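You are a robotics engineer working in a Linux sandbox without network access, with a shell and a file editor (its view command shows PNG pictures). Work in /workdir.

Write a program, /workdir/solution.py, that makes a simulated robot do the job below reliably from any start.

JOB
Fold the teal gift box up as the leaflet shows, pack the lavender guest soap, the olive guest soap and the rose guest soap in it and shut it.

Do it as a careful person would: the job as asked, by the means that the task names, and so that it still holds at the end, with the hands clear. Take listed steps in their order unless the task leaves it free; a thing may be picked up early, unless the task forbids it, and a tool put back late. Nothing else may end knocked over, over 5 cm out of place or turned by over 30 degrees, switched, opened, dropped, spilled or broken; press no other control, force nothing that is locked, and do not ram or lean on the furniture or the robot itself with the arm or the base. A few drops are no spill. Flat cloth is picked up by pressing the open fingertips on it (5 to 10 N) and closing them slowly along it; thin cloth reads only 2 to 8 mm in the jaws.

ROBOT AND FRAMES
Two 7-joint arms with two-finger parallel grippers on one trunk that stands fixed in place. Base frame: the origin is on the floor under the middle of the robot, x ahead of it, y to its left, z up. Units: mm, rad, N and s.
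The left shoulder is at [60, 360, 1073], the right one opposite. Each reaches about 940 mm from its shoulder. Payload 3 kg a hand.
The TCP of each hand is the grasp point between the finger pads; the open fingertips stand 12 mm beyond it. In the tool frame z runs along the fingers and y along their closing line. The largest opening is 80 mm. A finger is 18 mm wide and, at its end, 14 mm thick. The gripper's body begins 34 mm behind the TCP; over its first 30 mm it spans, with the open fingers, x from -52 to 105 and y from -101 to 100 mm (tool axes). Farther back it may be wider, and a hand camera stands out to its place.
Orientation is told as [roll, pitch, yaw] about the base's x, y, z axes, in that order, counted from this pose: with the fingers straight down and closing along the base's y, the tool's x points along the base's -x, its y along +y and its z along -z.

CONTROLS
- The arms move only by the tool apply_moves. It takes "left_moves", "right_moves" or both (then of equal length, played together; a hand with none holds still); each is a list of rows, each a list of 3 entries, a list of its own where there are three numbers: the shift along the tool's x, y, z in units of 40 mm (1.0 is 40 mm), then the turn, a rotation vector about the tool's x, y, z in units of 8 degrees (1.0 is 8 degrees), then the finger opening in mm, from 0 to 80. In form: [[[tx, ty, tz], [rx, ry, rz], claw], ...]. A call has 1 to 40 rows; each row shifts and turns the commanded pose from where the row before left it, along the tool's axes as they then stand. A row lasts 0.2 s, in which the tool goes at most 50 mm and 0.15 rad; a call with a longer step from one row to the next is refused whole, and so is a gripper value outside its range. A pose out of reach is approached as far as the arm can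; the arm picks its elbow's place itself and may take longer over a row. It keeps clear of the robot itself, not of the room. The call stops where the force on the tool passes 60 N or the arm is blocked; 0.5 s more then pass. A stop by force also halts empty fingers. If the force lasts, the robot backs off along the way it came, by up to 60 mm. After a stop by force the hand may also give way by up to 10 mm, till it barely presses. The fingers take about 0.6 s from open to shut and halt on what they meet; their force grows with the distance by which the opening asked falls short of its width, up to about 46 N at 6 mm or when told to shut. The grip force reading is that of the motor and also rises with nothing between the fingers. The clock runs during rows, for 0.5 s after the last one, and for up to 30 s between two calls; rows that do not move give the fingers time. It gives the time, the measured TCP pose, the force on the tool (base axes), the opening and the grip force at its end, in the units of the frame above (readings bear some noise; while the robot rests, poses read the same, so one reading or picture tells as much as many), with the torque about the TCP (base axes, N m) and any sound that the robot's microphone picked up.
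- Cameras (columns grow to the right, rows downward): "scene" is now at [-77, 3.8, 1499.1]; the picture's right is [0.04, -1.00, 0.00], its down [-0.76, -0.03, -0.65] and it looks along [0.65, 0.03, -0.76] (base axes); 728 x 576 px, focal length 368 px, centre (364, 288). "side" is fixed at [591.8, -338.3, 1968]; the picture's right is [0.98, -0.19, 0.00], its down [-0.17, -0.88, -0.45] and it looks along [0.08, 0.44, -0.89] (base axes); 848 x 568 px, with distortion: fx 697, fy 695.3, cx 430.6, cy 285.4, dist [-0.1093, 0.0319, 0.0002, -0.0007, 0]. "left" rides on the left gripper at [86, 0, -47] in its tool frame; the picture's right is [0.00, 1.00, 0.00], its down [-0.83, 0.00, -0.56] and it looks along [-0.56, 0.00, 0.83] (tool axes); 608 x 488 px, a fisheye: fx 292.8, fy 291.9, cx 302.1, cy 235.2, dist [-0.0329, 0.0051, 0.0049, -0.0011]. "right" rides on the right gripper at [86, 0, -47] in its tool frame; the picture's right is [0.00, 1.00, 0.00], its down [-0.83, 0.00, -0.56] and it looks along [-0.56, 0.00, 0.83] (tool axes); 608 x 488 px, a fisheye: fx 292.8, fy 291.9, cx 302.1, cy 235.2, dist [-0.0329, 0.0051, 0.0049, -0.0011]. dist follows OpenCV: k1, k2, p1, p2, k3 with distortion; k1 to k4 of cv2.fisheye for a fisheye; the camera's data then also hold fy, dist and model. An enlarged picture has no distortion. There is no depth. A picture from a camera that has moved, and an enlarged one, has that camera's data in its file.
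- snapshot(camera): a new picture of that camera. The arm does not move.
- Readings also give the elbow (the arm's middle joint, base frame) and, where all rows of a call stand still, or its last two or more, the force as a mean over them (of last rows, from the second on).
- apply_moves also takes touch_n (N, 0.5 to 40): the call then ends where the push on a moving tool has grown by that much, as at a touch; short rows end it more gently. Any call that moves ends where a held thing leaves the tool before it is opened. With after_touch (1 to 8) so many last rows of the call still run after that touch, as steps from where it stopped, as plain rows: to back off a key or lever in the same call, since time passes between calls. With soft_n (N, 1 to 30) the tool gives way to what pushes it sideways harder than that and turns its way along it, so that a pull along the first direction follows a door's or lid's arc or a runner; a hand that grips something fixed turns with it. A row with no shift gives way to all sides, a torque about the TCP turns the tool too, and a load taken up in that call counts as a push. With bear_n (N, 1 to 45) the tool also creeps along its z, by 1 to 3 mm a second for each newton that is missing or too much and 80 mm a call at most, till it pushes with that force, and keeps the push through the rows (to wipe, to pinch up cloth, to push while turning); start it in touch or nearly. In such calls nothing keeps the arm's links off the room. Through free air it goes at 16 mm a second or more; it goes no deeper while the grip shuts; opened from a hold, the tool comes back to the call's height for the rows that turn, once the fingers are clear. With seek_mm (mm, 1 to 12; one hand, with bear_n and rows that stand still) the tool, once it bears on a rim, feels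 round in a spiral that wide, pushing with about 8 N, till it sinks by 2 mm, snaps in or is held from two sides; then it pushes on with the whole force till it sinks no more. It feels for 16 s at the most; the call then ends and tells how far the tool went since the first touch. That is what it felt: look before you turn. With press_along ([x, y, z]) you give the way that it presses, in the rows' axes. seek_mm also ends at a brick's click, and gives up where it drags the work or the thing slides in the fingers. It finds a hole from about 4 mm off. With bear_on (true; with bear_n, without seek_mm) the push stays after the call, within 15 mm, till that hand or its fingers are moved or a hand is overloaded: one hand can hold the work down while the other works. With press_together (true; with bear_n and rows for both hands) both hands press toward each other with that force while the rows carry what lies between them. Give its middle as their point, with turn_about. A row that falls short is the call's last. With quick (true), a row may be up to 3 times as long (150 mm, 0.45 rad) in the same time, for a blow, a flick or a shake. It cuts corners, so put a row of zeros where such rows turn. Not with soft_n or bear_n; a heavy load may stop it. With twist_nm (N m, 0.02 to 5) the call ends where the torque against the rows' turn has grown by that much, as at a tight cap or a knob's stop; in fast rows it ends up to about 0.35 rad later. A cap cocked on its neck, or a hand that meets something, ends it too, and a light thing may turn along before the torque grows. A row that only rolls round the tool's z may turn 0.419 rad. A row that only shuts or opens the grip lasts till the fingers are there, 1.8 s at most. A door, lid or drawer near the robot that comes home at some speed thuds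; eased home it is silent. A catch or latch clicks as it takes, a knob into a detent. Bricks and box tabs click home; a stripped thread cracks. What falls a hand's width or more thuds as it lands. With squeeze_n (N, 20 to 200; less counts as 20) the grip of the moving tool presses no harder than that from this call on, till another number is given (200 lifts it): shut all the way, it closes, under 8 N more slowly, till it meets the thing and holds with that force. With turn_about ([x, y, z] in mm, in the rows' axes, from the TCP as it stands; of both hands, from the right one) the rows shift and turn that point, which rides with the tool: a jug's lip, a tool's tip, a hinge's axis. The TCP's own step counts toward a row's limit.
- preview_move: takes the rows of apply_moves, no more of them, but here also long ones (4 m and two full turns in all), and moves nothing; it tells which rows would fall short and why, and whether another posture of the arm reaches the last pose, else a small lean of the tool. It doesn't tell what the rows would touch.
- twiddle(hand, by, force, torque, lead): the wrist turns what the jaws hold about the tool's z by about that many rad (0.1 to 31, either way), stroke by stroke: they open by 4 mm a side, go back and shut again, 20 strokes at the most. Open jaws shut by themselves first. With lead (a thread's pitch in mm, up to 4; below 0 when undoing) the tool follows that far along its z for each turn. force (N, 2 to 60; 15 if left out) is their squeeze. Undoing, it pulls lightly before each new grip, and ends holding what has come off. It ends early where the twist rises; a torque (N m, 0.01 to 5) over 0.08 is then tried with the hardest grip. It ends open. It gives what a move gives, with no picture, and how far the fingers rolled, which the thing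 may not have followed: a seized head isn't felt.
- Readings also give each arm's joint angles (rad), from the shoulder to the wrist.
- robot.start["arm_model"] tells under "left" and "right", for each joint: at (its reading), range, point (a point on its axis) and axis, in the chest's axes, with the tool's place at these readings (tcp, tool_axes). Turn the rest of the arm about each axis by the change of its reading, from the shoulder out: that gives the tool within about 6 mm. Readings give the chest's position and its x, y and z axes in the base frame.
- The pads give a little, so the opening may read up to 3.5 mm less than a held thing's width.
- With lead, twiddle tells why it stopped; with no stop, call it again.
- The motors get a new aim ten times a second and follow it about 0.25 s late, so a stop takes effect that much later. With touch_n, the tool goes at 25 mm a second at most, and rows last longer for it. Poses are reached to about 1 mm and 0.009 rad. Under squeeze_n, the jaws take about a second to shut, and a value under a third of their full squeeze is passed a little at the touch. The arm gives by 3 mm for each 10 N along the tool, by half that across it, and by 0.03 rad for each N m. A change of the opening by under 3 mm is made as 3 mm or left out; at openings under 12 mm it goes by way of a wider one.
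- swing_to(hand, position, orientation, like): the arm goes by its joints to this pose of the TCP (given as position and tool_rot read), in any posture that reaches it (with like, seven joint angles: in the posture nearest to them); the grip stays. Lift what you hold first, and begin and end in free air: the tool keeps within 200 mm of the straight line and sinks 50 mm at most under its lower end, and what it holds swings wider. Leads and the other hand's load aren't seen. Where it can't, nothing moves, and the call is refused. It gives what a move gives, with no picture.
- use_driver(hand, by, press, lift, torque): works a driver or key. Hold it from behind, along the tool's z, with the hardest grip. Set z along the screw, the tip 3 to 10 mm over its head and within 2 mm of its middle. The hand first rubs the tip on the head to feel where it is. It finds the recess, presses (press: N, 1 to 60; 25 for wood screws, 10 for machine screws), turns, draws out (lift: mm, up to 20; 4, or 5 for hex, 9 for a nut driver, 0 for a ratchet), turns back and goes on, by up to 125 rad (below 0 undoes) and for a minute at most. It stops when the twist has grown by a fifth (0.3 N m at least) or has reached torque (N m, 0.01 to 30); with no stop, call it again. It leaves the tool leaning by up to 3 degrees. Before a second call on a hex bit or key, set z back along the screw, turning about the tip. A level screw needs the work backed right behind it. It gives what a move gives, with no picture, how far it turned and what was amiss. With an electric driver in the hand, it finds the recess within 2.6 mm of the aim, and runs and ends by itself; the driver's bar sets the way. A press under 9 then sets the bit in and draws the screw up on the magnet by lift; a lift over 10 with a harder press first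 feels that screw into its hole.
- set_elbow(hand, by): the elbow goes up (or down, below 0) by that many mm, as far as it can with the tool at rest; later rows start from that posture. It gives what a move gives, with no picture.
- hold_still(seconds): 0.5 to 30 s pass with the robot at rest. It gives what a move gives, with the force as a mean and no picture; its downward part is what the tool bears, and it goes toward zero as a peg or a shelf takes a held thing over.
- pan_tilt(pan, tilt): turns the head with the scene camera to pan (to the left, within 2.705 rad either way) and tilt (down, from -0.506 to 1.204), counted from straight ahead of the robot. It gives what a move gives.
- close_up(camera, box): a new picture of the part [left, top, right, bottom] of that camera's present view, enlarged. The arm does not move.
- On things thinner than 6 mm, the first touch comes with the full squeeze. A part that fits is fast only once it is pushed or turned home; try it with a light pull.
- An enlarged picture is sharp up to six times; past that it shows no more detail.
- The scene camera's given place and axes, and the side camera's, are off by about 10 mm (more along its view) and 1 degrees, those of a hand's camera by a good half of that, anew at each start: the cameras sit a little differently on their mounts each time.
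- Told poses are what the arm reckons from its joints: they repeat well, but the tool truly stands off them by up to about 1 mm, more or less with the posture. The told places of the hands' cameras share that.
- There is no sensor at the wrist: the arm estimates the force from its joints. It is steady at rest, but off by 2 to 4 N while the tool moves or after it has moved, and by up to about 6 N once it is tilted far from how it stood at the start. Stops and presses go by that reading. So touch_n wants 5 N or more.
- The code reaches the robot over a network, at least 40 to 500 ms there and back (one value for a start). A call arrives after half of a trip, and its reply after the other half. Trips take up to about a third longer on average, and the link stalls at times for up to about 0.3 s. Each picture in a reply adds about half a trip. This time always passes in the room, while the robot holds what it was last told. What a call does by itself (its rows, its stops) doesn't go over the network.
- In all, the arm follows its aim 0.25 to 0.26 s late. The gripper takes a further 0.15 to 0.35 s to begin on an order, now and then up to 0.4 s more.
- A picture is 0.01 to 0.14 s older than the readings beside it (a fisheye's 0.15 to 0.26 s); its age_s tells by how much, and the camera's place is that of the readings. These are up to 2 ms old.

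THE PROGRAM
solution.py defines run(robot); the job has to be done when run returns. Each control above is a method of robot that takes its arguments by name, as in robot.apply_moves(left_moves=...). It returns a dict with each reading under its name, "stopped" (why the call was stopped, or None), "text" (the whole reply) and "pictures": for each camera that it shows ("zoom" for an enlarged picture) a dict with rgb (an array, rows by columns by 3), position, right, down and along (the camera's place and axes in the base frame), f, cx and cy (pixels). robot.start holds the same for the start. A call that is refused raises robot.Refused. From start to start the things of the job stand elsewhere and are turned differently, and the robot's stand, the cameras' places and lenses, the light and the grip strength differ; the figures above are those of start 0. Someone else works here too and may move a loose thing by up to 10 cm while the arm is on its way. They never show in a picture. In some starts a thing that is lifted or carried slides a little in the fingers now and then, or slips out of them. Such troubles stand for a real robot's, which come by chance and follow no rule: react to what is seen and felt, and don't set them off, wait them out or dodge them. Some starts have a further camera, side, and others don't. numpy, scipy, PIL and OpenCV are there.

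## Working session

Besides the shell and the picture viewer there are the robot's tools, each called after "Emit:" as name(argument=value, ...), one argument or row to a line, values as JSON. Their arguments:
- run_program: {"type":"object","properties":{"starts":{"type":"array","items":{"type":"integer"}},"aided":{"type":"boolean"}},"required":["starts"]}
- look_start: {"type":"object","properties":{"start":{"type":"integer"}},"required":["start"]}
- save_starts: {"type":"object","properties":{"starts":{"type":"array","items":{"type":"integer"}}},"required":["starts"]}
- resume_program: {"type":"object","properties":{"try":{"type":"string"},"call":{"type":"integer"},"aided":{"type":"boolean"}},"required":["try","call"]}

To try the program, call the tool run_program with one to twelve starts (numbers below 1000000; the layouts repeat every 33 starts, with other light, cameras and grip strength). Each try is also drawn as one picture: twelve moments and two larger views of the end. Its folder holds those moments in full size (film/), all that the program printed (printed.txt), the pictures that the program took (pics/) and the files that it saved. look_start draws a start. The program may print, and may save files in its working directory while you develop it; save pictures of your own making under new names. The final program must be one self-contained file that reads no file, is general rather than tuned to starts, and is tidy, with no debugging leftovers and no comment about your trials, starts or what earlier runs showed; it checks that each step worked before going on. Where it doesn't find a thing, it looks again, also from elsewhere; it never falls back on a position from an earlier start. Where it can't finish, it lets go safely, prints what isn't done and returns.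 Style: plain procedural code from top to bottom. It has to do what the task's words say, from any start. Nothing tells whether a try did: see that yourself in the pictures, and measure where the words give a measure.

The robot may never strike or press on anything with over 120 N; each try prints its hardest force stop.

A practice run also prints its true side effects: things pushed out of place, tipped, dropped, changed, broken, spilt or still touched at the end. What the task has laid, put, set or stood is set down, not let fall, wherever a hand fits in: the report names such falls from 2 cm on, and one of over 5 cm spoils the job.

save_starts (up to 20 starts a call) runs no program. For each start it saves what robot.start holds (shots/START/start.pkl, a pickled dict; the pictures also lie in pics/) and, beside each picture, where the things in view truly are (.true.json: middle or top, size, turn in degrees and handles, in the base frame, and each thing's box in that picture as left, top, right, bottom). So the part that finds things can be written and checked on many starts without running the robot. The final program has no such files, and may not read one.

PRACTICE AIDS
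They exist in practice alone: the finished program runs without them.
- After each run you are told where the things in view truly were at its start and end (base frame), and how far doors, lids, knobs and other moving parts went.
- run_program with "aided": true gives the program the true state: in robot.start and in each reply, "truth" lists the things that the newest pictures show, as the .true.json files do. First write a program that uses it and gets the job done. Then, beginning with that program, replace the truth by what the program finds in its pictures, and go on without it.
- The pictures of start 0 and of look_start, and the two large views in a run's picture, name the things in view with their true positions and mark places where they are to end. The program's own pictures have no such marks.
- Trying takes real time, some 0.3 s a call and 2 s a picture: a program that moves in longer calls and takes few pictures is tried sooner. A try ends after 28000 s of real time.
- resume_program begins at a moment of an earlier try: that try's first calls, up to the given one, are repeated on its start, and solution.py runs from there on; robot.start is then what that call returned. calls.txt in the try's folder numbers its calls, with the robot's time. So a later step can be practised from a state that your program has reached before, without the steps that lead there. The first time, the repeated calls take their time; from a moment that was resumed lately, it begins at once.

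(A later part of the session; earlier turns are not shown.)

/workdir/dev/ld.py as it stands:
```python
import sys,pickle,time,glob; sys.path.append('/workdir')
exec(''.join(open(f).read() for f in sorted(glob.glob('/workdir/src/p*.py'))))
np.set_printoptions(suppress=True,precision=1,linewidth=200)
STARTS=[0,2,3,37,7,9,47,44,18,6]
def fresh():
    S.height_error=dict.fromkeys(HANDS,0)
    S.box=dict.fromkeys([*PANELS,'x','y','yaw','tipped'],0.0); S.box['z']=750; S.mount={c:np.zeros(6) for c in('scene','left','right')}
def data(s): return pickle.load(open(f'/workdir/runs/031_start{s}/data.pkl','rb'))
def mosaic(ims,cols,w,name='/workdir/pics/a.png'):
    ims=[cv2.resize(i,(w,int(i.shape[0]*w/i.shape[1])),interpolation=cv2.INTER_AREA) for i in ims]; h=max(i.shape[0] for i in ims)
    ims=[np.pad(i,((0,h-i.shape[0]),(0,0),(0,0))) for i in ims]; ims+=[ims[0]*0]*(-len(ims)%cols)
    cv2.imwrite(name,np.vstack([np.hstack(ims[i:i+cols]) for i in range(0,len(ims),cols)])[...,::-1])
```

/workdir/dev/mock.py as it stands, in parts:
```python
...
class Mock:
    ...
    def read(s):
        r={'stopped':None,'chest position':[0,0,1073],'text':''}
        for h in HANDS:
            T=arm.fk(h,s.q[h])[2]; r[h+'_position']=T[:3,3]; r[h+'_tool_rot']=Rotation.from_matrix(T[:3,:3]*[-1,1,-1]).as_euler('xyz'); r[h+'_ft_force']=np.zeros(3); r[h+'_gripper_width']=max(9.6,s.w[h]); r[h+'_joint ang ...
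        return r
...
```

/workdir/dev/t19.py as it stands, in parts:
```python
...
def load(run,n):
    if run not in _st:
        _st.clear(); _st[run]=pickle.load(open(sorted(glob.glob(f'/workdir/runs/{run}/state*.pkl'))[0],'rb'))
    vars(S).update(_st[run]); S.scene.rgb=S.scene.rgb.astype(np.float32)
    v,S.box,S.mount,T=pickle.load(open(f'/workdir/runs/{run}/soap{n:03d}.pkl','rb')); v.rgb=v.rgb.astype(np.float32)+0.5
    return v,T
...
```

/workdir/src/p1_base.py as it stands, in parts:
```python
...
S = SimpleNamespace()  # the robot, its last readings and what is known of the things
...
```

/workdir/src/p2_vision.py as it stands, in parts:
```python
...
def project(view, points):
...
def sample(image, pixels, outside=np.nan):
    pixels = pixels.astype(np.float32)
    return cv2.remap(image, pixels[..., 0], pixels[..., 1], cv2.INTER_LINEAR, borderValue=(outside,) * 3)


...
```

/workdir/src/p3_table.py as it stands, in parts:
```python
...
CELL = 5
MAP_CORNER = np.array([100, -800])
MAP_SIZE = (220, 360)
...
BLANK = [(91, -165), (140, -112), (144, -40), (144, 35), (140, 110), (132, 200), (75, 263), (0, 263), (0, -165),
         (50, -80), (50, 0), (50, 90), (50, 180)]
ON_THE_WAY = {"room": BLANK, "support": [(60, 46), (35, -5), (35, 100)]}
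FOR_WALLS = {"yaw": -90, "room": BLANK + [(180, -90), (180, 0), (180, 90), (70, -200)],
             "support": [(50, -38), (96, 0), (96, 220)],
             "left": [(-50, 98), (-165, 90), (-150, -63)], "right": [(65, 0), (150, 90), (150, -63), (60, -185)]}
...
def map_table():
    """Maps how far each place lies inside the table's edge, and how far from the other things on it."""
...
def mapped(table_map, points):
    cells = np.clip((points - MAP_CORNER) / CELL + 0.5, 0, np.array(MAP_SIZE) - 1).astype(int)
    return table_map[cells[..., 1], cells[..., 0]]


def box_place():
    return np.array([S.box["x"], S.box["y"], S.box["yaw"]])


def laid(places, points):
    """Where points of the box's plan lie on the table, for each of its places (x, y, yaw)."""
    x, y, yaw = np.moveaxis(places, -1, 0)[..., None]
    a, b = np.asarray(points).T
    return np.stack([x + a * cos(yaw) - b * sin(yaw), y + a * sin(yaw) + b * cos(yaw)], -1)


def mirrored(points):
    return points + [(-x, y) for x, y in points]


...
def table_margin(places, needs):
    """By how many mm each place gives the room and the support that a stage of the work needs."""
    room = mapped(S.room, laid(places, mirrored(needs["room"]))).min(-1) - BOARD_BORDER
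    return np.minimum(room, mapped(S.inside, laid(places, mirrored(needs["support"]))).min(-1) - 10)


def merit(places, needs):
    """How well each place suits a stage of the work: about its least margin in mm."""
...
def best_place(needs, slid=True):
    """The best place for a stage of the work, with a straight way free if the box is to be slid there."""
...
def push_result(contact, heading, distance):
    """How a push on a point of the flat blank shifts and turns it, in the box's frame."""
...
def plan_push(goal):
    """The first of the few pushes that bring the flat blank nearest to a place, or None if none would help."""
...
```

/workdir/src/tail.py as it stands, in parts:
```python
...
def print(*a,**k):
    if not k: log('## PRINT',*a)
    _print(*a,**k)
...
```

```bash
cd /workdir && cat src/p7_soaps.py; grep -n -B28 -A12 'PRINT' runs/074_start670/log.txt | cut -c1-190 | head -70
```

```text
# ---------------------------------------------------------------- the soaps

# Tints are the logarithms of red and of blue over green.
SOAPS = {"lavender": (0.15, 0.31), "olive": (-0.28, -0.25), "rose": (0.31, 0.13)}
LOOKALIKES = {"lavender": ["rose"], "olive": [], "rose": ["lavender"]}
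SURROUNDINGS = [(0.17, -0.25), (0.18, -0.5), (0, 0), (-0.67, 0), (-0.35, 0)]  # wood, grey things and the box
OVEREXPOSED = 248
SOAP_SIZES = [(60, 36, 21), (60, 21, 36)]
BOARD_THICKNESS = 10
BETWEEN_EARS = 30  # farther from the box's middle, opening fingers would wedge against a back ear


def in_box(point):
    return (abs(carried(np.linalg.inv(ground_frame()), point)[:2]) < (90, 52)).all()


def tint_of(rgb):
    return np.log((rgb[..., ::2] + 4) / (rgb[..., 1:2] + 4))


def colour_cast(view):
    """The tint in which a view shows grey. The whole room, as the scene camera shows it, is taken to be grey.

    The table tells how another camera differs from that one. Half of what it tells is put down to its gloss.
    """
    bare = MAP_CORNER + CELL * np.argwhere((S.inside > 30) & (S.room > 60))[::5, ::-1]
    bare = np.insert(bare.astype(float), 2, S.box["z"], -1)
    table = np.vstack([sample(each.rgb, project(each, bare)[None], 0) for each in (view, S.scene)])
    clear = ((table.min(-1) > 30) & (table.max(-1) < OVEREXPOSED) & (tealness(table) < 0)).all(0)
    differs = np.median(np.subtract(*tint_of(table[:, clear])), 0) if clear.any() else 0
    return np.median(tint_of(S.scene.rgb), (0, 1)) + differs / 2


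def own_colour(view, tint, name, usual):
    """A soap's tint in this very view if it lies where it was last seen, else the usual one."""
    if name in S.soaps:
        top = tint[silhouette(view, block_faces(S.soaps[name])[:1]) > 0]
        if len(top) and length(np.median(top, 0) - usual) < 0.2:
            return np.median(top, 0)
    return usual


def likeness(tint, colour, other_soaps):
    """Above zero where a tint is nearer to this colour than to those of the surroundings and these soaps."""
    others = SURROUNDINGS + [SOAPS[name] for name in other_soaps]
    return (np.min([length(tint - rival) for rival in others], 0) - length(tint - colour)).astype(np.float32)


def soaps_near(point, radius):
    return {name for name, soap in S.soaps.items() if length((middle_of(soap) - point)[:2]) < radius}


def soap_patches(view, name, shade):
    """The patches in a shade that may be this soap: the middle, the part in that shade, all of it and its field."""
    tint = tint_of(view.rgb) - colour_cast(view)
    glaring = (view.rgb[..., 0] > OVEREXPOSED) & (view.rgb[..., 2] > view.rgb[..., 1] - 6)
    tint[glaring, 0] = SOAPS["rose"][0]  # these places are redder than the camera can show
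    like = likeness(tint, own_colour(view, tint, name, SOAPS[shade]), SOAPS.keys() - {shade}) > 0
    count, labels, stats, centres = cv2.connectedComponentsWithStats(broad_parts(like & (view.rgb.max(-1) > 40), 5))
    for label in sorted({*range(1, count)} - {*labels[[0, -1]].flat, *labels[:, [0, -1]].flat}):
        middle = seen_at(view, centres[label], S.box["z"] + 20)
        pixel = scale(view, middle)
        if pixel > 1.5 or not 700 < stats[label, cv2.CC_STAT_AREA] * pixel ** 2 < 6000:
            continue
        if mapped(S.inside, middle[:2]) < -20 or soaps_near(middle, 27) & {*LOOKALIKES[name]}:
            continue
        # A soap's shaded sides can have another soap's colour, so only its neighbours' colours bound it.
        core = labels == label
        field = likeness(tint, np.median(tint[core], 0), soaps_near(middle, 65) - {name, shade})
        parts = cv2.connectedComponents(broad_parts((field > 0) | core, 5))[1]
        whole = parts == parts[core].max()
        if glaring[whole].mean() < 0.9:
            yield centres[label], core, whole, field


def fit_soap(view, centre, core, whole, field):
    """The soap that is most like a patch, after a score that is above zero where it is like enough."""
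    best = (0, None)
    packed = in_box(seen_at(view, centre, S.box["z"] + 20))
    ground = S.box["z"] + (CARD if packed else BOARD_THICKNESS)
    blue = np.median(tint_of(view.rgb[core])[:, 1])
    for size, yaw in product(SOAP_SIZES, range(0, 180, 45)):
        soap = dict(zip("xyz", seen_at(view, centre, ground + size[2] / 2)), yaw=yaw, size=size, blue=blue)
        height = [] if view.camera == "scene" else [(soap, "z", 3)]
        score = fit(view, field, partial(block_faces, soap), place_unknowns(soap) + height, 16)
        score += overlap(view, block_faces(soap), whole) - 0.05 * SOAP_SIZES.index(size)
        top = silhouette(view, block_faces(soap)[:1]) > 0
        if core[top].sum() > top.sum() / 2:
            best = best_of([best, (score - (1.0 if packed else 1.25), soap)])
    return best


def spot_soap(view, name):
    """The soap as a view shows it, or None. In glaring light it can have its lookalike's shade, but not its place."""
    for shade in [name] + LOOKALIKES[name]:
        _, soap = best_of([(0, None)] + [fit_soap(view, *patch) for patch in soap_patches(view, name, shade)])
        if soap:
            return soap
    return None


def soap_views(name):
    """Close views of the table, from where the soap was last seen outward, and then views from the hands."""
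    park(*HANDS)
    tiles = np.mgrid[450:1000:250, -750:800:250].reshape(2, -1).T
    tiles = tiles[mapped(S.inside, tiles) > -100]
    last = middle_of(S.soaps[name])[:2] if name in S.soaps else box_place()[:2]
    for tile in [last] + sorted(tiles, key=lambda tile: length(tile - last)):
        yield close_up(np.array([[*tile, S.box["z"]]]), 210)
    for beside_box in ((0, 0, 0), (150, -60, 0), (0, -150, 0)):
        yield view_from_above("right", carried(ground_frame(), beside_box), turn=90, height=200)
    yield from (view for view in views_of_the_table() if view.camera != "scene")


def find_soap(name):
    for view in soap_views(name):
        soap = spot_soap(view, name)
        if soap:
            S.soaps[name] = soap
            return middle_of(soap)
    raise Stuck(f"the {name} soap is not to be seen")


def map_soaps():
    """Adds the soaps to the map of the table, in which they may not stand out. The bluer lookalike is lavender."""
    taken = np.zeros(S.room.shape, np.uint8)
    for name in SOAPS:
        find_soap(name)
        outline = (block_faces(S.soaps[name])[0][:, :2] - MAP_CORNER) / CELL
        cv2.fillConvexPoly(taken, np.round(outline).astype(np.int32), 1)
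    S.room = np.minimum(S.room, distance_from(taken > 0) + 2 * CELL)
    if S.soaps["rose"]["blue"] > S.soaps["lavender"]["blue"]:
        S.soaps.update(rose=S.soaps["lavender"], lavender=S.soaps["rose"])
    park(*HANDS)


def arm_stretch(hand, pose):
    """The distance from the shoulder to the wrist."""
    out = carried(pose, (0, 0, -207)) - [*SHOULDER[hand], S.read["chest position"][2]]
    return np.hypot(out @ pose[:3, 2], length(out @ pose[:3, :2]) - 88)


def crowding(pose, opening, points):
    """How far these points reach into the hand or into a margin round it."""
    x, y, z = carried(np.linalg.inv(pose), points).T
    behind_tips = TIP[2] - z
    thickness = np.interp(behind_tips, [0, 34], [FINGER_THICKNESS, 25.5])
    fingers = [FINGER_HALF_WIDTH - abs(x), opening / 2 + thickness - abs(y), behind_tips]
    palm = [35 - abs(x), 102 - abs(y), behind_tips - 46]
    camera = [81 - abs(x - 29), 45 - abs(y), behind_tips - 46]
    return max(0, 4 + np.min([fingers, palm, camera], 1).max())


def choose_grasp(name, hands):
    """The grasp on a soap that keeps clearest of other things and is as upright as the arm's reach allows."""
    soap, grasps = S.soaps[name], []
    faces = box_faces() + [block_faces(S.soaps[other_name])[0] for other_name in S.soaps if other_name != name]
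    edges = np.vstack([np.linspace(face, np.roll(face, 1, 0), 20).reshape(-1, 3) for face in faces])
    edges = edges[np.argsort(length(edges - middle_of(soap)))[:1500]]
    places = {depth: free_place(name, depth / 2) for depth in soap["size"][:2]}
    for turn, lean, sideways, gap in product((-90, 90, 0, 180), range(-8, 41, 4), range(-12, 13, 4), (20, 9)):
        width, depth = soap["size"][:2] if turn % 180 else soap["size"][1::-1]
        height = max(8 - soap["size"][2] / 2, soap["size"][2] / 2 - 16) + abs(lean) / 12
        aside = places[depth] - np.clip(places[depth], -BETWEEN_EARS, BETWEEN_EARS)
        aside = np.clip(aside, 6 - depth / 2, depth / 2 - 6)
        pose, opening = spot((aside, 0, height), attitude(0, (-lean, sideways)), width + gap,
                             within=frame(middle_of(soap), (soap["yaw"] + turn) * UP))
        cost = abs(lean) + 2 * abs(sideways) + 12 * crowding(pose, opening, edges) - 2.5 * width - gap
        for hand in hands:
            stretch, twist = arm_stretch(hand, pose), abs(wrist_turn(hand, pose))
            strain = 5 * max(0, stretch - 698) + 5 * max(0, twist - 150) + twist / 60 + stretch / 50
            grasps.append(SimpleNamespace(cost=cost + strain, hand=hand, pose=pose, opening=opening, lean=lean,
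                                          size=(depth, width, soap["size"][2])))
    return min(grasps, key=lambda grasp: grasp.cost)


def short_of(grasp, distance, opening=None):
    return grasp.pose @ frame((0, 0, -distance)), grasp.opening if opening is None else opening


def holds(grasp):
    width = S.read[grasp.hand + "_gripper_width"]
    return width > 17 and abs(width - grasp.size[1]) < 17


def take_soap(name):
    """Looks at the soap from close by and takes it."""
    for _ in range(4):
        grasp = choose_grasp(name, HANDS)
        park(other(grasp.hand))
        travel(grasp.hand, short_of(grasp, 90, 80), elbow_out=False)
        soap = spot_soap(snapshot(grasp.hand), name)
        if soap is None:
            break
        earlier, S.soaps[name] = grasp, soap
        grasp = choose_grasp(name, [grasp.hand])
        if length(grasp.pose[:3, 3] - earlier.pose[:3, 3]) > 25:
            continue
        travel(grasp.hand, short_of(grasp, 70), 70)
        go(grasp.hand, short_of(grasp, 45))
        if not move(grasp.hand, short_of(grasp, 0), step=5, touch_n=8):
            move(grasp.hand, shifted(grasp.hand, 2 * UP))
            if length(tool(grasp.hand)[:3, 3] - grasp.pose[:3, 3]) > 8:
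                raise Stuck(f"the fingers did not get down beside the {name} soap")
        grip(grasp.hand, 0)
        if not holds(grasp):
            raise Stuck(f"the fingers did not get the {name} soap")
        grasp.middle = carried(np.linalg.inv(tool(grasp.hand)), middle_of(soap)) * [1, 0, 1]
        return grasp
    raise Stuck(f"the {name} soap is not where it was seen")


def free_place(name, half_width):
    """The x in the box at which a soap keeps clear of the other soaps, and of the sides where the wings go."""
    places = np.arange(half_width - 80, 81 - half_width)
    gaps = [np.full(len(places), 6)]
    for other_name, soap in S.soaps.items():
        if other_name != name and in_box(middle_of(soap)):
            x = carried(np.linalg.inv(ground_frame()), block_faces(soap)[0])[:, 0]
            gaps.append(np.maximum(x.min() - places, places - x.max()) - half_width)
    return places[np.argmax(np.min(gaps, 0) - np.maximum(abs(places) - 42, 0) / 5 + places / 100)]


def lay_soap(name, grasp):
    """Carries the held soap low over the front wall and sets it down in the box."""
    def over(heading, height):
        return spot((x, 7, height), attitude(heading), 0, grasp.middle)

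    # A soap that was taken at a slant comes down on one edge and settles away from the camera.
    hand, lean, (half_width, _, half_height) = grasp.hand, grasp.lean, np.array(grasp.size) / 2
    x = free_place(name, half_width) - half_width * (1 - cos(lean)) * np.sign(lean) - half_height * sin(lean)
    hang = half_height * cos(lean) + half_width * abs(sin(lean))
    low = RIM + hang + 10
    go(hand, (tool(hand) @ frame((0, 0, -30)), 0), step=10)
    behind_box = where(hand)[1] > 30
    travel(hand, over(heading_of(tool(hand)[:3, 0]) - S.box["yaw"], low), None if behind_box else low)
    travel(hand, over(180, low), RIM)
    if not holds(grasp):
        raise Stuck(f"the {name} soap slipped out of the fingers")
    move(hand, over(180, CARD + hang - 1), step=4, touch_n=10)
    if not holds(grasp) or where(hand, grasp.middle)[2] > hang + 30:
        raise Stuck(f"the {name} soap was not set down in the box")
    S.soaps[name].update(zip("xyz", carried(tool(hand), grasp.middle)), yaw=S.box["yaw"] + 90)
    width = S.read[hand + "_gripper_width"]
    grip(hand, min(80, width + 6))
    move(hand, shifted(hand, 20 * UP), step=5)
    if grip(hand, width - 14) > width - 8:
        raise Stuck("the box came up with the fingers")
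    rise(hand, 85)


def pack_soap(name):
    """Lays a soap in the box. One that has fallen in is taken up once more to be set in its place."""
    for other_name in sorted(SOAPS.keys() - S.settled - {name}):
        find_soap(other_name)
    if in_box(find_soap(name)):
        if name in S.settled:
            return
        S.settled.add(name)
    grasp = take_soap(name)
    try:
        lay_soap(name, grasp)
    except Stuck:
        grip(grasp.hand, S.opening[grasp.hand])
        if holds(grasp):
            travel(grasp.hand, short_of(grasp, 90, 0))
            move(grasp.hand, short_of(grasp, 0, 0), step=5, touch_n=8)
        raise
    S.settled.add(name)
    look()
    if not in_box(find_soap(name)):
        raise Stuck(f"the {name} soap is not in the box")


def check_soaps():
    for name in SOAPS:
        pack_soap(name)
422-378 t843 irm_tabs/look/look/match_box/park/travel L [-104.7  358.8  306.6] F [1 1 1] g0.0
423-379 t843 ook/look/match_box/box_close_up/close_up
424-## look 0.97/0.98 379 [510.4 140.7   9.3] LS=90 RS=90 LFE=90 RFE=90 LBE=90 RBE=90 FW=90 WT=90 IW=90 BW=38 LID=0 LW=99 RW=99 FL=70
425-## done 16 firm_tabs 379 t843
426-380 t843 pack_soap/find_soap/soap_views/close_up
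427-## soap olive scene [ 542. -173.  762.] 36
428-381 t843 pack_soap/find_soap/soap_views/close_up
429-## soap rose scene [ 495. -228.  762.] 36
430-382 t843 pack_soap/find_soap/soap_views/close_up
431-## soap lavender scene [ 588. -118.  762.] 36
432-383 t848 pack_soap/take_soap/travel R [-128.9 -342.6  290.5] F [-1 -1 -1] g80.0
433-384 t850 pack_soap/take_soap/travel/swing swing right [ 0.5  0.1 -0.1  2.2  0.   0.8 -0.5]
434-385 t852 pack_soap/take_soap/travel R [  26.1 -276.3  108.1] F [ 0 -1 -1] g80.0
435-386 t852 pack_soap/take_soap/snapshot
436-## soap lavender right [ 589. -117.  759.] 36
437-387 t853 pack_soap/take_soap/travel R [  27.1 -275.6   85.6] F [ 0  0 -2] g80.0
438-388 t854 pack_soap/take_soap R [  27.2 -275.3   60.8] F [-1  0 -1] g80.0
439-389 t857 pack_soap/take_soap R [  27.7 -275.4   15.5] F [-1 -1 -1] g80.0
440-390 t859 pack_soap/take_soap/grip R [  27.7 -275.5   15.7] F [-1 -1 -1] g59.0
441-391 t860 pack_soap/lay_soap R [  27.2 -275.6   45.9] F [ 0 -1 -2] g59.0
442-392 t862 pack_soap/lay_soap/travel/rise R [  27.3 -275.5   71.9] F [ 1  0 -2] g59.2
443-393 t864 pack_soap/lay_soap/travel R [33.4 -0.7 67.8] F [ 0  0 -2] g59.0
444-394 t866 pack_soap/lay_soap/travel R [29.9  6.6 68.6] F [ 0  0 -1] g59.0
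445-395 t868 pack_soap/lay_soap R [30.1  7.  51. ] F [0 0 2] g59.0 touch
446-396 t869 pack_soap/grip R [30.1  7.1 51.2] F [0 0 0] g59.0
447-397 t872 pack_soap/travel/rise R [ 29.8   7.4 189.2] F [-1 -1 -1] g59.0
448-398 t875 pack_soap/travel R [  27.  -276.6  105.9] F [-1  0 -3] g59.0
449-399 t879 pack_soap R [  27.6 -276.3   33.1] F [ 1  0 -2] g59.0 touch
450:## PRINT pack_soap: the lavender soap was not set down in the box
451-400 t880 let_go R [  28.3 -276.7   33.3] F [ 0  0 -1] g59.0 touch
452-401 t882 let_go/grip R [  27.1 -276.4   33.2] F [-1  0 -2] g79.0
453-402 t883 let_go R [  27.2 -276.8   77.8] F [ 0 -1 -2] g79.0
454-403 t884 let_go/grip R [  27.2 -276.8   77.8] F [ 0 -1 -2] g79.0
455-404 t885 let_go/rise R [  26.9 -276.4  119.8] F [ 0 -2 -2] g79.0
456-405 t887 look/look/match_box/park/rise R [  27.1 -276.3  210. ] F [ 0  0 -1] g79.0
457-406 t889 look/look/match_box/park/swing swing right [ 0.4 -0.4 -0.   2.6 -0.   1.   0.4]
458-407 t891 look/look/match_box/park/travel R [-231.5 -387.4  357. ] F [-1  0 -1] g79.0
459-408 t891 ook/look/match_box/box_close_up/close_up
460-409 t891 ook/look/match_box/box_close_up/close_up
461-410 t891 look/look/views_of_the_table/snapshot
462-411 t891 ook/look/match_box/box_close_up/close_up
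--
573-499 t1061 shut_lid/tuck_flap R [  -0.5 -112.7   58.7] F [ 0 -1  0] g50.2
574-500 t1063 shut_lid/tuck_flap L [-0.7 34.5 57.8] F [-1  2  3] g77.7
575-501 t1067 shut_lid/tuck_flap R [  0.4 -64.9  96.2] F [ 0  0 -2] g50.2
576-502 t1071 shut_lid/tuck_flap L [ 1.1 30.  43.7] F [0 8 8] g78.1 R [  0.8 -55.9  56.6] F [ 0 -5 -1] g50.2
577-503 t1073 shut_lid/tuck_flap R [  -0.4 -112.7   86.2] F [ 2  2 -1] g50.2
578-504 t1075 shut_lid/tuck_flap/park/rise R [  -0.2 -112.8  209.5] F [ 1 -1 -2] g50.2
579-505 t1079 shut_lid/tuck_flap/park/swing swing right [ 0.6 -0.3  0.   2.5  0.   1.   0.6]
580-506 t1081 shut_lid/tuck_flap/park/travel R [-343.7 -400.7  355.9] F [ 1  0 -2] g50.2
581-507 t1082 shut_lid/tuck_flap L [ 0.5 29.6 31.2] F [1 2 2] g77.7
582-508 t1089 shut_lid/tuck_flap/wait
583-509 t1094 shut_lid/tuck_flap L [  0.  158.6  67.5] F [2 0 1] g77.7
584-510 t1096 shut_lid/lid_excess/rise L [ -0.3 159.5 199.7] F [ 0  0 -1] g77.7
585-511 t1099 shut_lid/lid_excess/wait
586-512 t1100 shut_lid/lid_excess/park/rise L [  0.1 159.  209.8] F [0 1 1] g77.7
587-513 t1102 shut_lid/lid_excess/park/swing swing left [-2.4  1.1  2.2  2.7 -0.8  1.3  0.4]
588-514 t1104 shut_lid/lid_excess/park/travel L [-17.4 284.9 307. ] F [ 2 -1  0] g77.7
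589-515 t1104 shut_lid/lid_excess/close_up
590-516 t1105 shut_lid/travel L [-14.  161.7 223.4] F [1 1 1] g59.6
591-517 t1108 shut_lid/travel/swing swing left [-1.1  0.7  1.4  2.5 -1.   0.8 -0.1]
592-518 t1110 shut_lid/travel L [ -0.6 -33.6  96.3] F [1 2 1] g59.6
593-519 t1113 shut_lid L [  0.5 -34.5  52. ] F [ 0  1 -1] g59.6
594-520 t1118 shut_lid/wait
595-521 t1120 shut_lid/lid_excess/rise L [  0.1 -34.1 199.7] F [1 0 0] g59.6
596-522 t1124 shut_lid/lid_excess/wait
597-523 t1126 shut_lid/lid_excess/park/swing swing left [-2.1  1.   2.1  2.7 -0.9  1.3  0.7]
598-524 t1128 shut_lid/lid_excess/park/travel L [-21.9 291.  307.2] F [-1  0  0] g59.6
599-525 t1128 shut_lid/lid_excess/close_up
600-## done 21 shut_lid 525 t1128
```

```bash
cd /workdir && sed -n 460,560p runs/074_start670/log.txt | grep -v 'park\|close_up' | cut -c1-170; ls runs/074_start670/look*.jpg | tail -7; python - <<'E'
exec(open('dev/ld.py').read())
fs=sorted(glob.glob('runs/074_start670/look*.jpg'))[-6:]
mosaic([cv2.imread(f)[...,::-1] for f in fs],3,560)
E
```

```text
410 t891 look/look/views_of_the_table/snapshot
## look 0.08/0.19/0.17/0.16/0.16/0.16/0.99/0.27 412 [484.8 230.6  25.1] LS=90 RS=90 LFE=90 RFE=90 LBE=90 RBE=90 FW=90 WT=90 IW=90 BW=38 LID=0 LW=93 RW=97 FL=66
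## soap olive scene [ 542. -173.  762.] 36
## soap rose scene [ 496. -228.  762.] 36
## soap lavender scene [ 588. -122.  762.] 36
416 t914 pack_soap/take_soap/travel R [-232.3 -389.7  290.1] F [ 0  0 -1] g79.0
417 t916 pack_soap/take_soap/travel/swing swing right [ 0.4  0.1 -0.   2.2  0.   0.8 -0.5]
418 t918 pack_soap/take_soap/travel R [ -67.9 -368.2  107.7] F [-1  1 -2] g79.0
419 t918 pack_soap/take_soap/snapshot
## soap lavender right [ 589. -122.  759.] 36
420 t920 pack_soap/take_soap/travel R [ -65.3 -368.8   85.7] F [ 0  0 -2] g79.0
421 t920 pack_soap/take_soap R [ -65.5 -368.1   61.6] F [ 1  0 -2] g79.0
422 t923 pack_soap/take_soap R [ -65.1 -369.8   15. ] F [ 0 -1  0] g79.0
423 t925 pack_soap/take_soap/grip R [ -65.1 -369.8   15.1] F [ 0 -1  0] g59.0
424 t927 pack_soap/lay_soap R [ -65.  -370.2   45.3] F [-1  1 -2] g59.0
425 t928 pack_soap/lay_soap/travel/rise R [ -65.1 -370.3   71.2] F [ 0  0 -1] g59.0
426 t931 pack_soap/lay_soap/travel R [30.9  2.8 69.3] F [ 1  0 -3] g59.0
427 t932 pack_soap/lay_soap/travel R [29.7  7.1 68. ] F [ 0  0 -2] g59.0
428 t936 pack_soap/lay_soap R [30.   7.   9.6] F [ 0  2 -2] g59.0
429 t938 pack_soap/lay_soap/grip R [29.9  6.9  9.3] F [ 0  2 -2] g65.1
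430 t939 pack_soap/lay_soap R [29.9  6.6 29.5] F [ 0  1 -1] g65.1
431 t941 pack_soap/lay_soap/grip R [30.   6.6 29.4] F [ 0  1 -1] g45.1
432 t942 pack_soap/lay_soap/rise R [29.   5.8 84.2] F [ 1  2 -2] g45.1
## look 0.95/1.00 436 [485.2 229.8  24.9] LS=90 RS=90 LFE=90 RFE=90 LBE=90 RBE=90 FW=90 WT=90 IW=90 BW=38 LID=0 LW=93 RW=97 FL=66
## soap lavender scene [520. 252. 754.] 36
## done 17 pack_soap 437 t949
## soap rose scene [ 496. -228.  762.] 36
## soap olive scene [ 542. -173.  762.] 36
440 t954 pack_soap/take_soap/travel R [-252.5 -398.1  290.3] F [-1 -1  0] g80.0
441 t956 pack_soap/take_soap/travel/swing swing right [ 0.4  0.  -0.   2.4  0.   0.8 -0.5]
442 t958 pack_soap/take_soap/travel R [-117.5 -390.1  108.4] F [-1  1 -2] g80.0
443 t958 pack_soap/take_soap/snapshot
## soap olive right [ 542. -173.  760.] 36
444 t959 pack_soap/take_soap/travel R [-118.9 -389.5   86.3] F [ 0  2 -1] g80.0
445 t960 pack_soap/take_soap R [-117.2 -389.1   60.7] F [-1  1 -1] g80.0
446 t963 pack_soap/take_soap R [-118.  -389.8   15.6] F [ 1  0 -2] g80.0
447 t965 pack_soap/take_soap/grip R [-118.1 -389.7   15.6] F [ 1  0 -2] g59.0
448 t966 pack_soap/lay_soap R [-118.5 -389.6   46.3] F [ 0 -1 -2] g59.0
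449 t967 pack_soap/lay_soap/travel/rise R [-118.8 -389.3   71.2] F [ 1  1 -2] g59.0
450 t970 pack_soap/lay_soap/travel R [-1.2  7.2 66.9] F [ 1  1 -2] g59.0
451 t972 pack_soap/lay_soap/travel R [-1.7  7.  69.2] F [ 2  0 -4] g59.0
452 t976 pack_soap/lay_soap R [-1.   6.8  9.2] F [ 2  0 -3] g59.0
453 t977 pack_soap/lay_soap/grip R [-1.1  6.8  9. ] F [ 2  0 -2] g65.1
454 t979 pack_soap/lay_soap R [-1.6  6.8 28.6] F [ 1  0 -2] g65.1
455 t980 pack_soap/lay_soap/grip R [-1.5  6.8 28.8] F [ 1  0 -2] g45.1
456 t981 pack_soap/lay_soap/rise R [-1.9  6.3 84.2] F [ 1  1 -4] g45.1
## look 0.94/0.92 460 [486.7 229.9  25.3] LS=90 RS=90 LFE=90 RFE=90 LBE=90 RBE=90 FW=90 WT=90 IW=90 BW=38 LID=0 LW=93 RW=97 FL=66
## soap olive scene [483. 234. 754.] 36
## done 18 pack_soap 461 t988
## soap rose scene [ 496. -228.  762.] 36
463 t993 pack_soap/take_soap/travel R [-278.3 -405.1  291.5] F [-1  0 -1] g80.0
464 t995 pack_soap/take_soap/travel/swing swing right [ 0.3 -0.1 -0.   2.5 -0.   0.7 -0.5]
465 t996 pack_soap/take_soap/travel R [-177.2 -412.9  108.4] F [ 0  1 -2] g80.0
466 t996 pack_soap/take_soap/snapshot
## soap rose right [ 496. -229.  760.] 36
467 t998 pack_soap/take_soap/travel R [-176.8 -414.1   86.4] F [ 2  0 -2] g80.0
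468 t999 pack_soap/take_soap R [-176.2 -414.3   61.3] F [0 0 0] g80.0
469 t1002 pack_soap/take_soap R [-176.5 -413.5   16.4] F [ 0 -1  0] g80.0
470 t1004 pack_soap/take_soap/grip R [-176.6 -413.1   16.5] F [ 0 -1  0] g59.2
471 t1005 pack_soap/lay_soap R [-176.8 -413.4   46.3] F [ 0  0 -2] g59.2
472 t1006 pack_soap/lay_soap/travel/rise R [-176.9 -413.5   71.6] F [ 1  1 -2] g59.2
473 t1010 pack_soap/lay_soap/travel R [-32.8  11.8  70.9] F [-1  1 -2] g59.2
474 t1011 pack_soap/lay_soap/travel R [-31.6   7.4  68.7] F [ 0  1 -2] g59.2
475 t1015 pack_soap/lay_soap R [-30.9   7.2  10.1] F [ 0  0 -2] g59.2
476 t1016 pack_soap/lay_soap/grip R [-31.    7.2  10.1] F [ 0  0 -1] g65.1
477 t1018 pack_soap/lay_soap R [-30.7   7.1  30. ] F [ 0  0 -2] g65.1
478 t1020 pack_soap/lay_soap/grip R [-30.8   7.2  29.9] F [ 0  0 -2] g45.1
479 t1021 pack_soap/lay_soap/rise R [-31.1   6.7  84.9] F [ 0  0 -2] g45.1
## look 0.95/0.93 483 [486.3 228.6  25.1] LS=90 RS=90 LFE=90 RFE=90 LBE=90 RBE=90 FW=90 WT=90 IW=90 BW=38 LID=0 LW=93 RW=97 FL=66
## soap rose scene [440. 214. 762.] 21
## done 19 pack_soap 484 t1028
## soap lavender scene [520. 252. 755.] 36
## soap olive scene [482. 234. 754.] 36
## soap rose scene [440. 214. 762.] 21
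runs/074_start670/look357.jpg
runs/074_start670/look369.jpg
runs/074_start670/look379.jpg
runs/074_start670/look412.jpg
runs/074_start670/look436.jpg
runs/074_start670/look460.jpg
runs/074_start670/look483.jpg
```

View /workdir/pics/a.png

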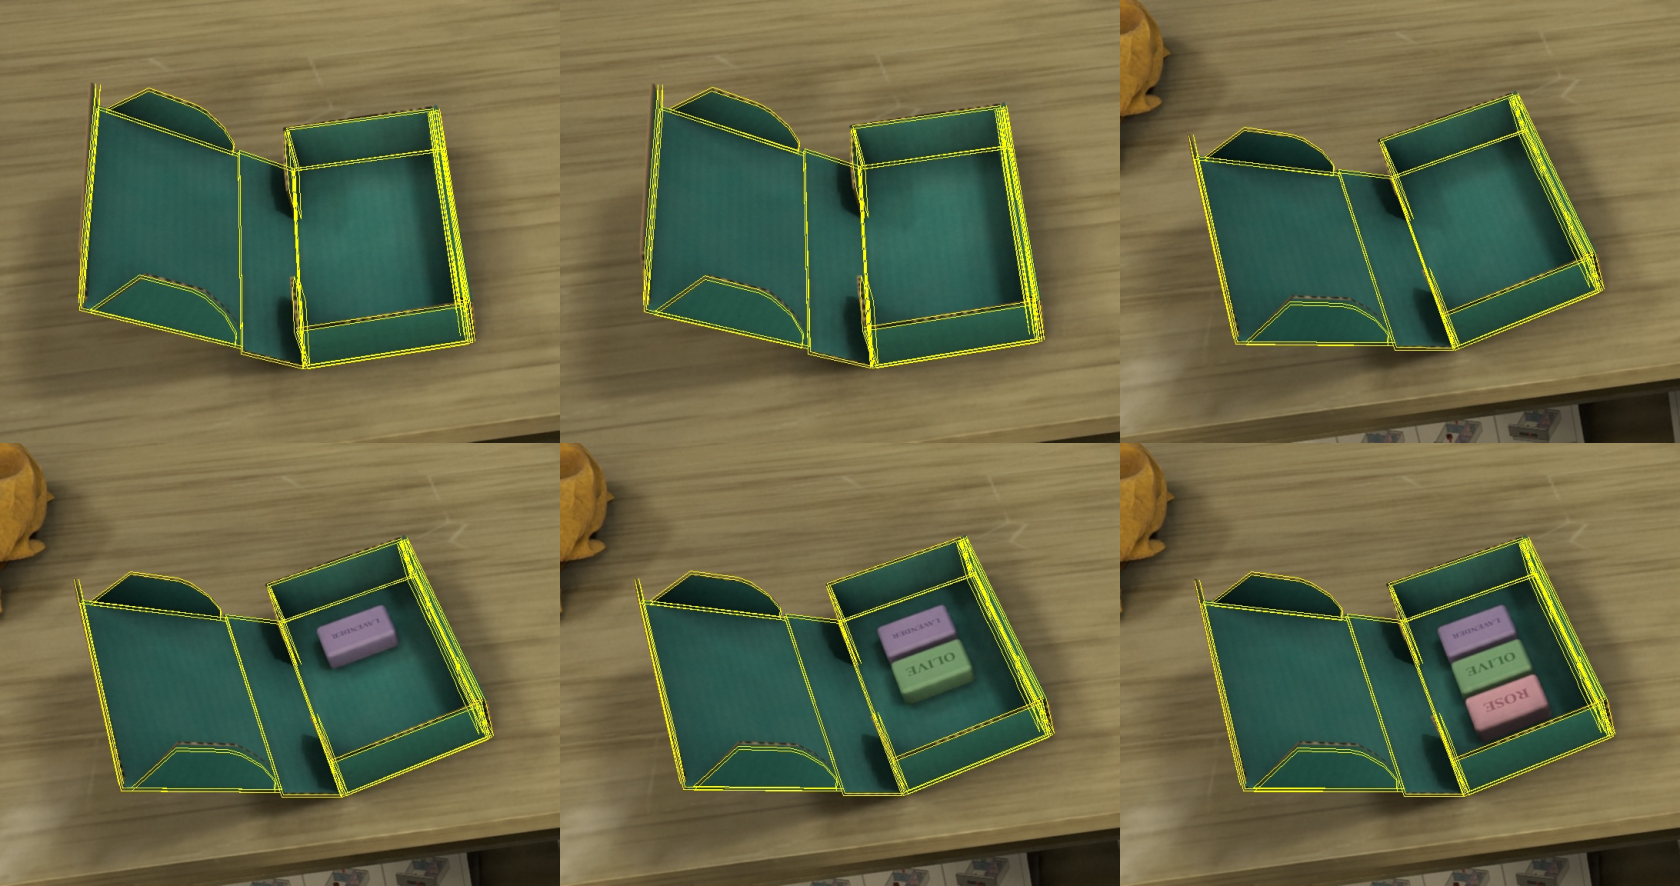

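```bash
cd /workdir && cat > dev/t42.py <<'E'
exec(open('dev/ld.py').read())
JIT=70; ims=[]
for d in sys.argv[1:]:
    fs=sorted(glob.glob(d+'/state*.pkl'))
    st=pickle.load(open(fs[0],'rb'))
    vars(S).update(st); S.scene.rgb=S.scene.rgb.astype(np.float32); map_table()
    rng=np.random.default_rng(int(d.split('start')[1]))
    p=box_place()
    for _ in range(200):
        q=p+rng.uniform(-1,1,3)*[JIT,JIT,JIT/5]
        if mapped(S.room,laid(q,mirrored(BLANK))).min()>15 and mapped(S.inside,laid(q,mirrored(BLANK))).min()>0: break
    S.box.update(x=q[0],y=q[1],yaw=q[2])
    cells = MAP_CORNER + CELL * np.indices(MAP_SIZE).T
    o=sample(S.scene.rgb,project(S.scene, np.insert(cells.astype(float), 2, S.box["z"], -1)),0).astype(np.uint8)
    o[S.inside<0]//=2; o[S.room==0]=(255,0,0); o=cv2.resize(o,None,fx=3,fy=3)
    def draw(p,c): cv2.polylines(o,[((laid(p,BLANK[:8]+[(-x,y) for x,y in BLANK[:8][::-1]])-MAP_CORNER)/CELL*3).astype(np.int32)],True,c)
    goal=best_place(FOR_WALLS,slid=False); good=min(25,merit(goal,FOR_WALLS)-6); print(p,q,goal); draw(goal,(0,255,0)); draw(q,(255,255,255))
    for _ in range(16):
        push=plan_push(goal) if merit(box_place(),FOR_WALLS)<good else None
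        if push is None: break
        h,c,i,hd,dist=push; x,y,t=push_result(c,hd,dist)+rng.normal(0,1,3)*[2+dist*.06,2+dist*.06,.5+dist*.03]
        S.box['x'],S.box['y']=laid(box_place(),[(x,y)])[0]; S.box['yaw']+=t; print(push,box_place(),round(table_margin(box_place(),ON_THE_WAY))); draw(box_place(),(0,0,255))
    ims.append(np.ascontiguousarray(o.transpose(1,0,2)[::-1,::-1]))
mosaic(ims,2,800)
E
python dev/t42.py runs/060_start74 runs/074_start666; grep '##' runs/074_start664/log.txt | grep -v soap | cut -c1-170
```

```text
[684.2 202.3  -4.1] [739.4 205.2   0.8] [600. 210. -95.]
('left', (-58, 262.7), -90, -70, 25) [746.  179.5  -0.8] 30
('left', (-132, 183), 0, 20, 110) [775.5 191.2 -21.7] 18
('left', (-132, 183), 0, 20, 45) [794.3 197.6 -28. ] 15
('left', (-132, 183), 0, -20, 12) [797.8 192.6 -29.5] 21
('left', (-53, -165), 90, 110, 12) [796.8 196.7 -32.7] 19
('left', (-53, -165), 90, 110, 12) [799.3 206.8 -34.4] 14
('left', (-142.5, -80), 0, -20, 12) [806.1 200.9 -32.1] 10
('left', (53, -165), 90, 110, 12) [807.8 216.8 -33.4] 10
('left', (-53, -165), 90, 110, 12) [809.1 223.5 -36.4] 4
('left', (-53, -165), 90, 110, 12) [809.5 227.9 -37.3] 4
('left', (-142.5, -80), 0, -20, 12) [815.1 220.8 -35.4] -1
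('left', (0, -162.2), 90, 110, 12) [817.4 231.7 -37. ] -3
('left', (0, -162.2), 90, 110, 12) [821.5 234.7 -38.4] -7
('left', (53, -165), 90, 110, 12) [825.7 237.7 -39.4] -11
('left', (53, -165), 90, 70, 12) [830.  235.5 -36.5] -4
('left', (53, -165), 90, 90, 12) [832.5 246.  -35.4] -5
[ 672.7  318.7 -162.2] [ 709.7  325.7 -161. ] [550. 270. -90.]
('left', (132, 183), 180, 200, 75) [ 757.6  349.4 -148.6] -14
('left', (142.5, -80), 180, 200, 12) [ 760.8  348.6 -151.5] -10
('left', (53, -165), 90, 70, 12) [ 755.4  341.8 -149.1] -10
('left', (142.5, -80), 180, 200, 12) [ 759.4  342.1 -151.8] -12
('left', (142.5, -80), 180, 200, 12) [ 761.7  346.4 -154.1] -13
('left', (53, -165), 90, 70, 12) [ 759.7  338.8 -152.6] -14
('left', (53, -165), 90, 70, 12) [ 760.6  336.1 -149.8] -17
('left', (144.4, -35), 180, 200, 12) [ 767.9  343.3 -151.6] -21
('left', (53, -165), 90, 70, 12) [ 763.7  341.9 -149.1] -20
('left', (142.5, -80), 180, 200, 12) [ 768.8  346.7 -151.5] -20
('left', (142.5, -80), 180, 200, 12) [ 778.6  351.2 -152.9] -25
('left', (53, -165), 90, 70, 12) [ 781.7  342.6 -151.6] -35
('left', (53, -165), 90, 70, 12) [ 779.3  332.7 -149.8] -36
('left', (142.5, -80), 180, 200, 12) [ 784.5  338.7 -152.8] -39
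('left', (53, -165), 90, 70, 12) [ 781.7  331.2 -151.8] -40
('left', (53, -165), 90, 70, 12) [ 783.   331.2 -151.3] -39
## done 1 survey 24 t45
## look 1.00/1.00 53 [ 669.3  350.8 -163.1] LS=0 RS=0 LFE=0 RFE=0 LBE=0 RBE=0 FW=0 WT=0 IW=0 BW=0 LID=0 LW=0 RW=0 FL=0
## look 1.00/1.00 64 [ 602.9  318.  -145.4] LS=0 RS=0 LFE=0 RFE=0 LBE=0 RBE=0 FW=0 WT=0 IW=0 BW=0 LID=0 LW=0 RW=0 FL=0
## look 1.00/1.00 75 [ 629.9  342.6 -128.9] LS=0 RS=0 LFE=0 RFE=0 LBE=0 RBE=0 FW=0 WT=0 IW=0 BW=0 LID=0 LW=0 RW=0 FL=0
## look 1.00/1.00 86 [ 593.6  287.9 -113.1] LS=0 RS=0 LFE=0 RFE=0 LBE=0 RBE=0 FW=0 WT=0 IW=0 BW=0 LID=0 LW=0 RW=0 FL=0
## look 1.00/1.00 97 [ 556.7  201.4 -100.4] LS=0 RS=0 LFE=0 RFE=0 LBE=0 RBE=0 FW=0 WT=0 IW=0 BW=0 LID=0 LW=0 RW=0 FL=0
## done 3 place_blank 108 t197
## look 0.99/0.99 131 [ 556.3  201.7 -100.3] LS=76 RS=0 LFE=0 RFE=0 LBE=0 RBE=0 FW=0 WT=0 IW=0 BW=0 LID=0 LW=0 RW=0 FL=0
## done 4 fold_side 131 t251
## look 1.00/1.00 156 [ 556.8  201.8 -100.3] LS=76 RS=78 LFE=0 RFE=0 LBE=0 RBE=0 FW=0 WT=0 IW=0 BW=0 LID=0 LW=0 RW=0 FL=0
## done 5 fold_side 156 t309
## look 1.00/1.00 188 [ 557.4  203.  -100.2] LS=72 RS=78 LFE=75 RFE=0 LBE=86 RBE=0 FW=0 WT=0 IW=0 BW=0 LID=0 LW=0 RW=0 FL=0
## done 6 fold_ears 188 t377
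## look 1.00/1.00 220 [ 557.9  202.7 -100.2] LS=72 RS=73 LFE=75 RFE=75 LBE=86 RBE=87 FW=0 WT=0 IW=0 BW=0 LID=0 LW=0 RW=0 FL=0
## done 7 fold_ears 220 t447
## look 0.84/0.85 269 [ 558.   199.9 -100.2] LS=72 RS=73 LFE=75 RFE=75 LBE=86 RBE=87 FW=89 WT=90 IW=90 BW=0 LID=0 LW=0 RW=0 FL=0
## done 8 roll_front 269 t543
## look 0.99/0.99 281 [610.8  81.    5.2] LS=90 RS=90 LFE=90 RFE=90 LBE=90 RBE=90 FW=90 WT=90 IW=90 BW=0 LID=0 LW=0 RW=0 FL=0
## done 9 bring_tray 281 t570
## look 1.00/1.00 295 [609.6  81.6   5.1] LS=90 RS=90 LFE=90 RFE=90 LBE=90 RBE=90 FW=90 WT=90 IW=90 BW=40 LID=0 LW=0 RW=0 FL=0
## done 10 fold_back_wall 295 t607
## look 1.00/1.00 tip1 307 [768.4 188.4  99.7] LS=90 RS=90 LFE=90 RFE=90 LBE=90 RBE=90 FW=90 WT=90 IW=90 BW=42 LID=0 LW=0 RW=0 FL=0
## done 11 bring_tray 307 t635
## look 1.00/1.00 tip1 332 [768.6 187.8  99.6] LS=90 RS=90 LFE=90 RFE=90 LBE=90 RBE=90 FW=90 WT=90 IW=90 BW=42 LID=0 LW=0 RW=99 FL=0
## done 12 fold_wing 332 t694
## look 1.00/1.00 tip1 357 [769.  188.3  99.8] LS=90 RS=90 LFE=90 RFE=90 LBE=90 RBE=90 FW=90 WT=90 IW=90 BW=42 LID=0 LW=99 RW=99 FL=0
## done 13 fold_wing 357 t754
## look 1.00/1.00 tip1 382 [767.7 188.2  99.9] LS=90 RS=90 LFE=90 RFE=90 LBE=90 RBE=90 FW=90 WT=90 IW=90 BW=42 LID=0 LW=99 RW=99 FL=70
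## done 14 fold_flap 382 t807
## look 0.97/0.97 394 [610.1  81.7   5. ] LS=90 RS=90 LFE=90 RFE=90 LBE=90 RBE=90 FW=90 WT=90 IW=90 BW=40 LID=0 LW=99 RW=99 FL=70
## done 15 bring_tray 394 t835
## look 1.00/1.00 404 [610.   82.    5.1] LS=90 RS=90 LFE=90 RFE=90 LBE=90 RBE=90 FW=90 WT=90 IW=90 BW=39 LID=0 LW=99 RW=99 FL=70
## done 16 firm_tabs 404 t856
## look 1.00/1.00 428 [609.2  81.9   4.8] LS=90 RS=90 LFE=90 RFE=90 LBE=90 RBE=90 FW=90 WT=90 IW=90 BW=40 LID=0 LW=99 RW=99 FL=70
## look 1.00/1.00 452 [610.3  81.9   5. ] LS=90 RS=90 LFE=90 RFE=90 LBE=90 RBE=90 FW=90 WT=90 IW=90 BW=39 LID=0 LW=99 RW=99 FL=70
## look 1.00/0.99 475 [609.5  81.8   5.1] LS=90 RS=90 LFE=90 RFE=90 LBE=90 RBE=90 FW=90 WT=90 IW=90 BW=40 LID=0 LW=99 RW=99 FL=70
## done 21 shut_lid 517 t1080
## PRINT The box is folded, packed and shut.
```

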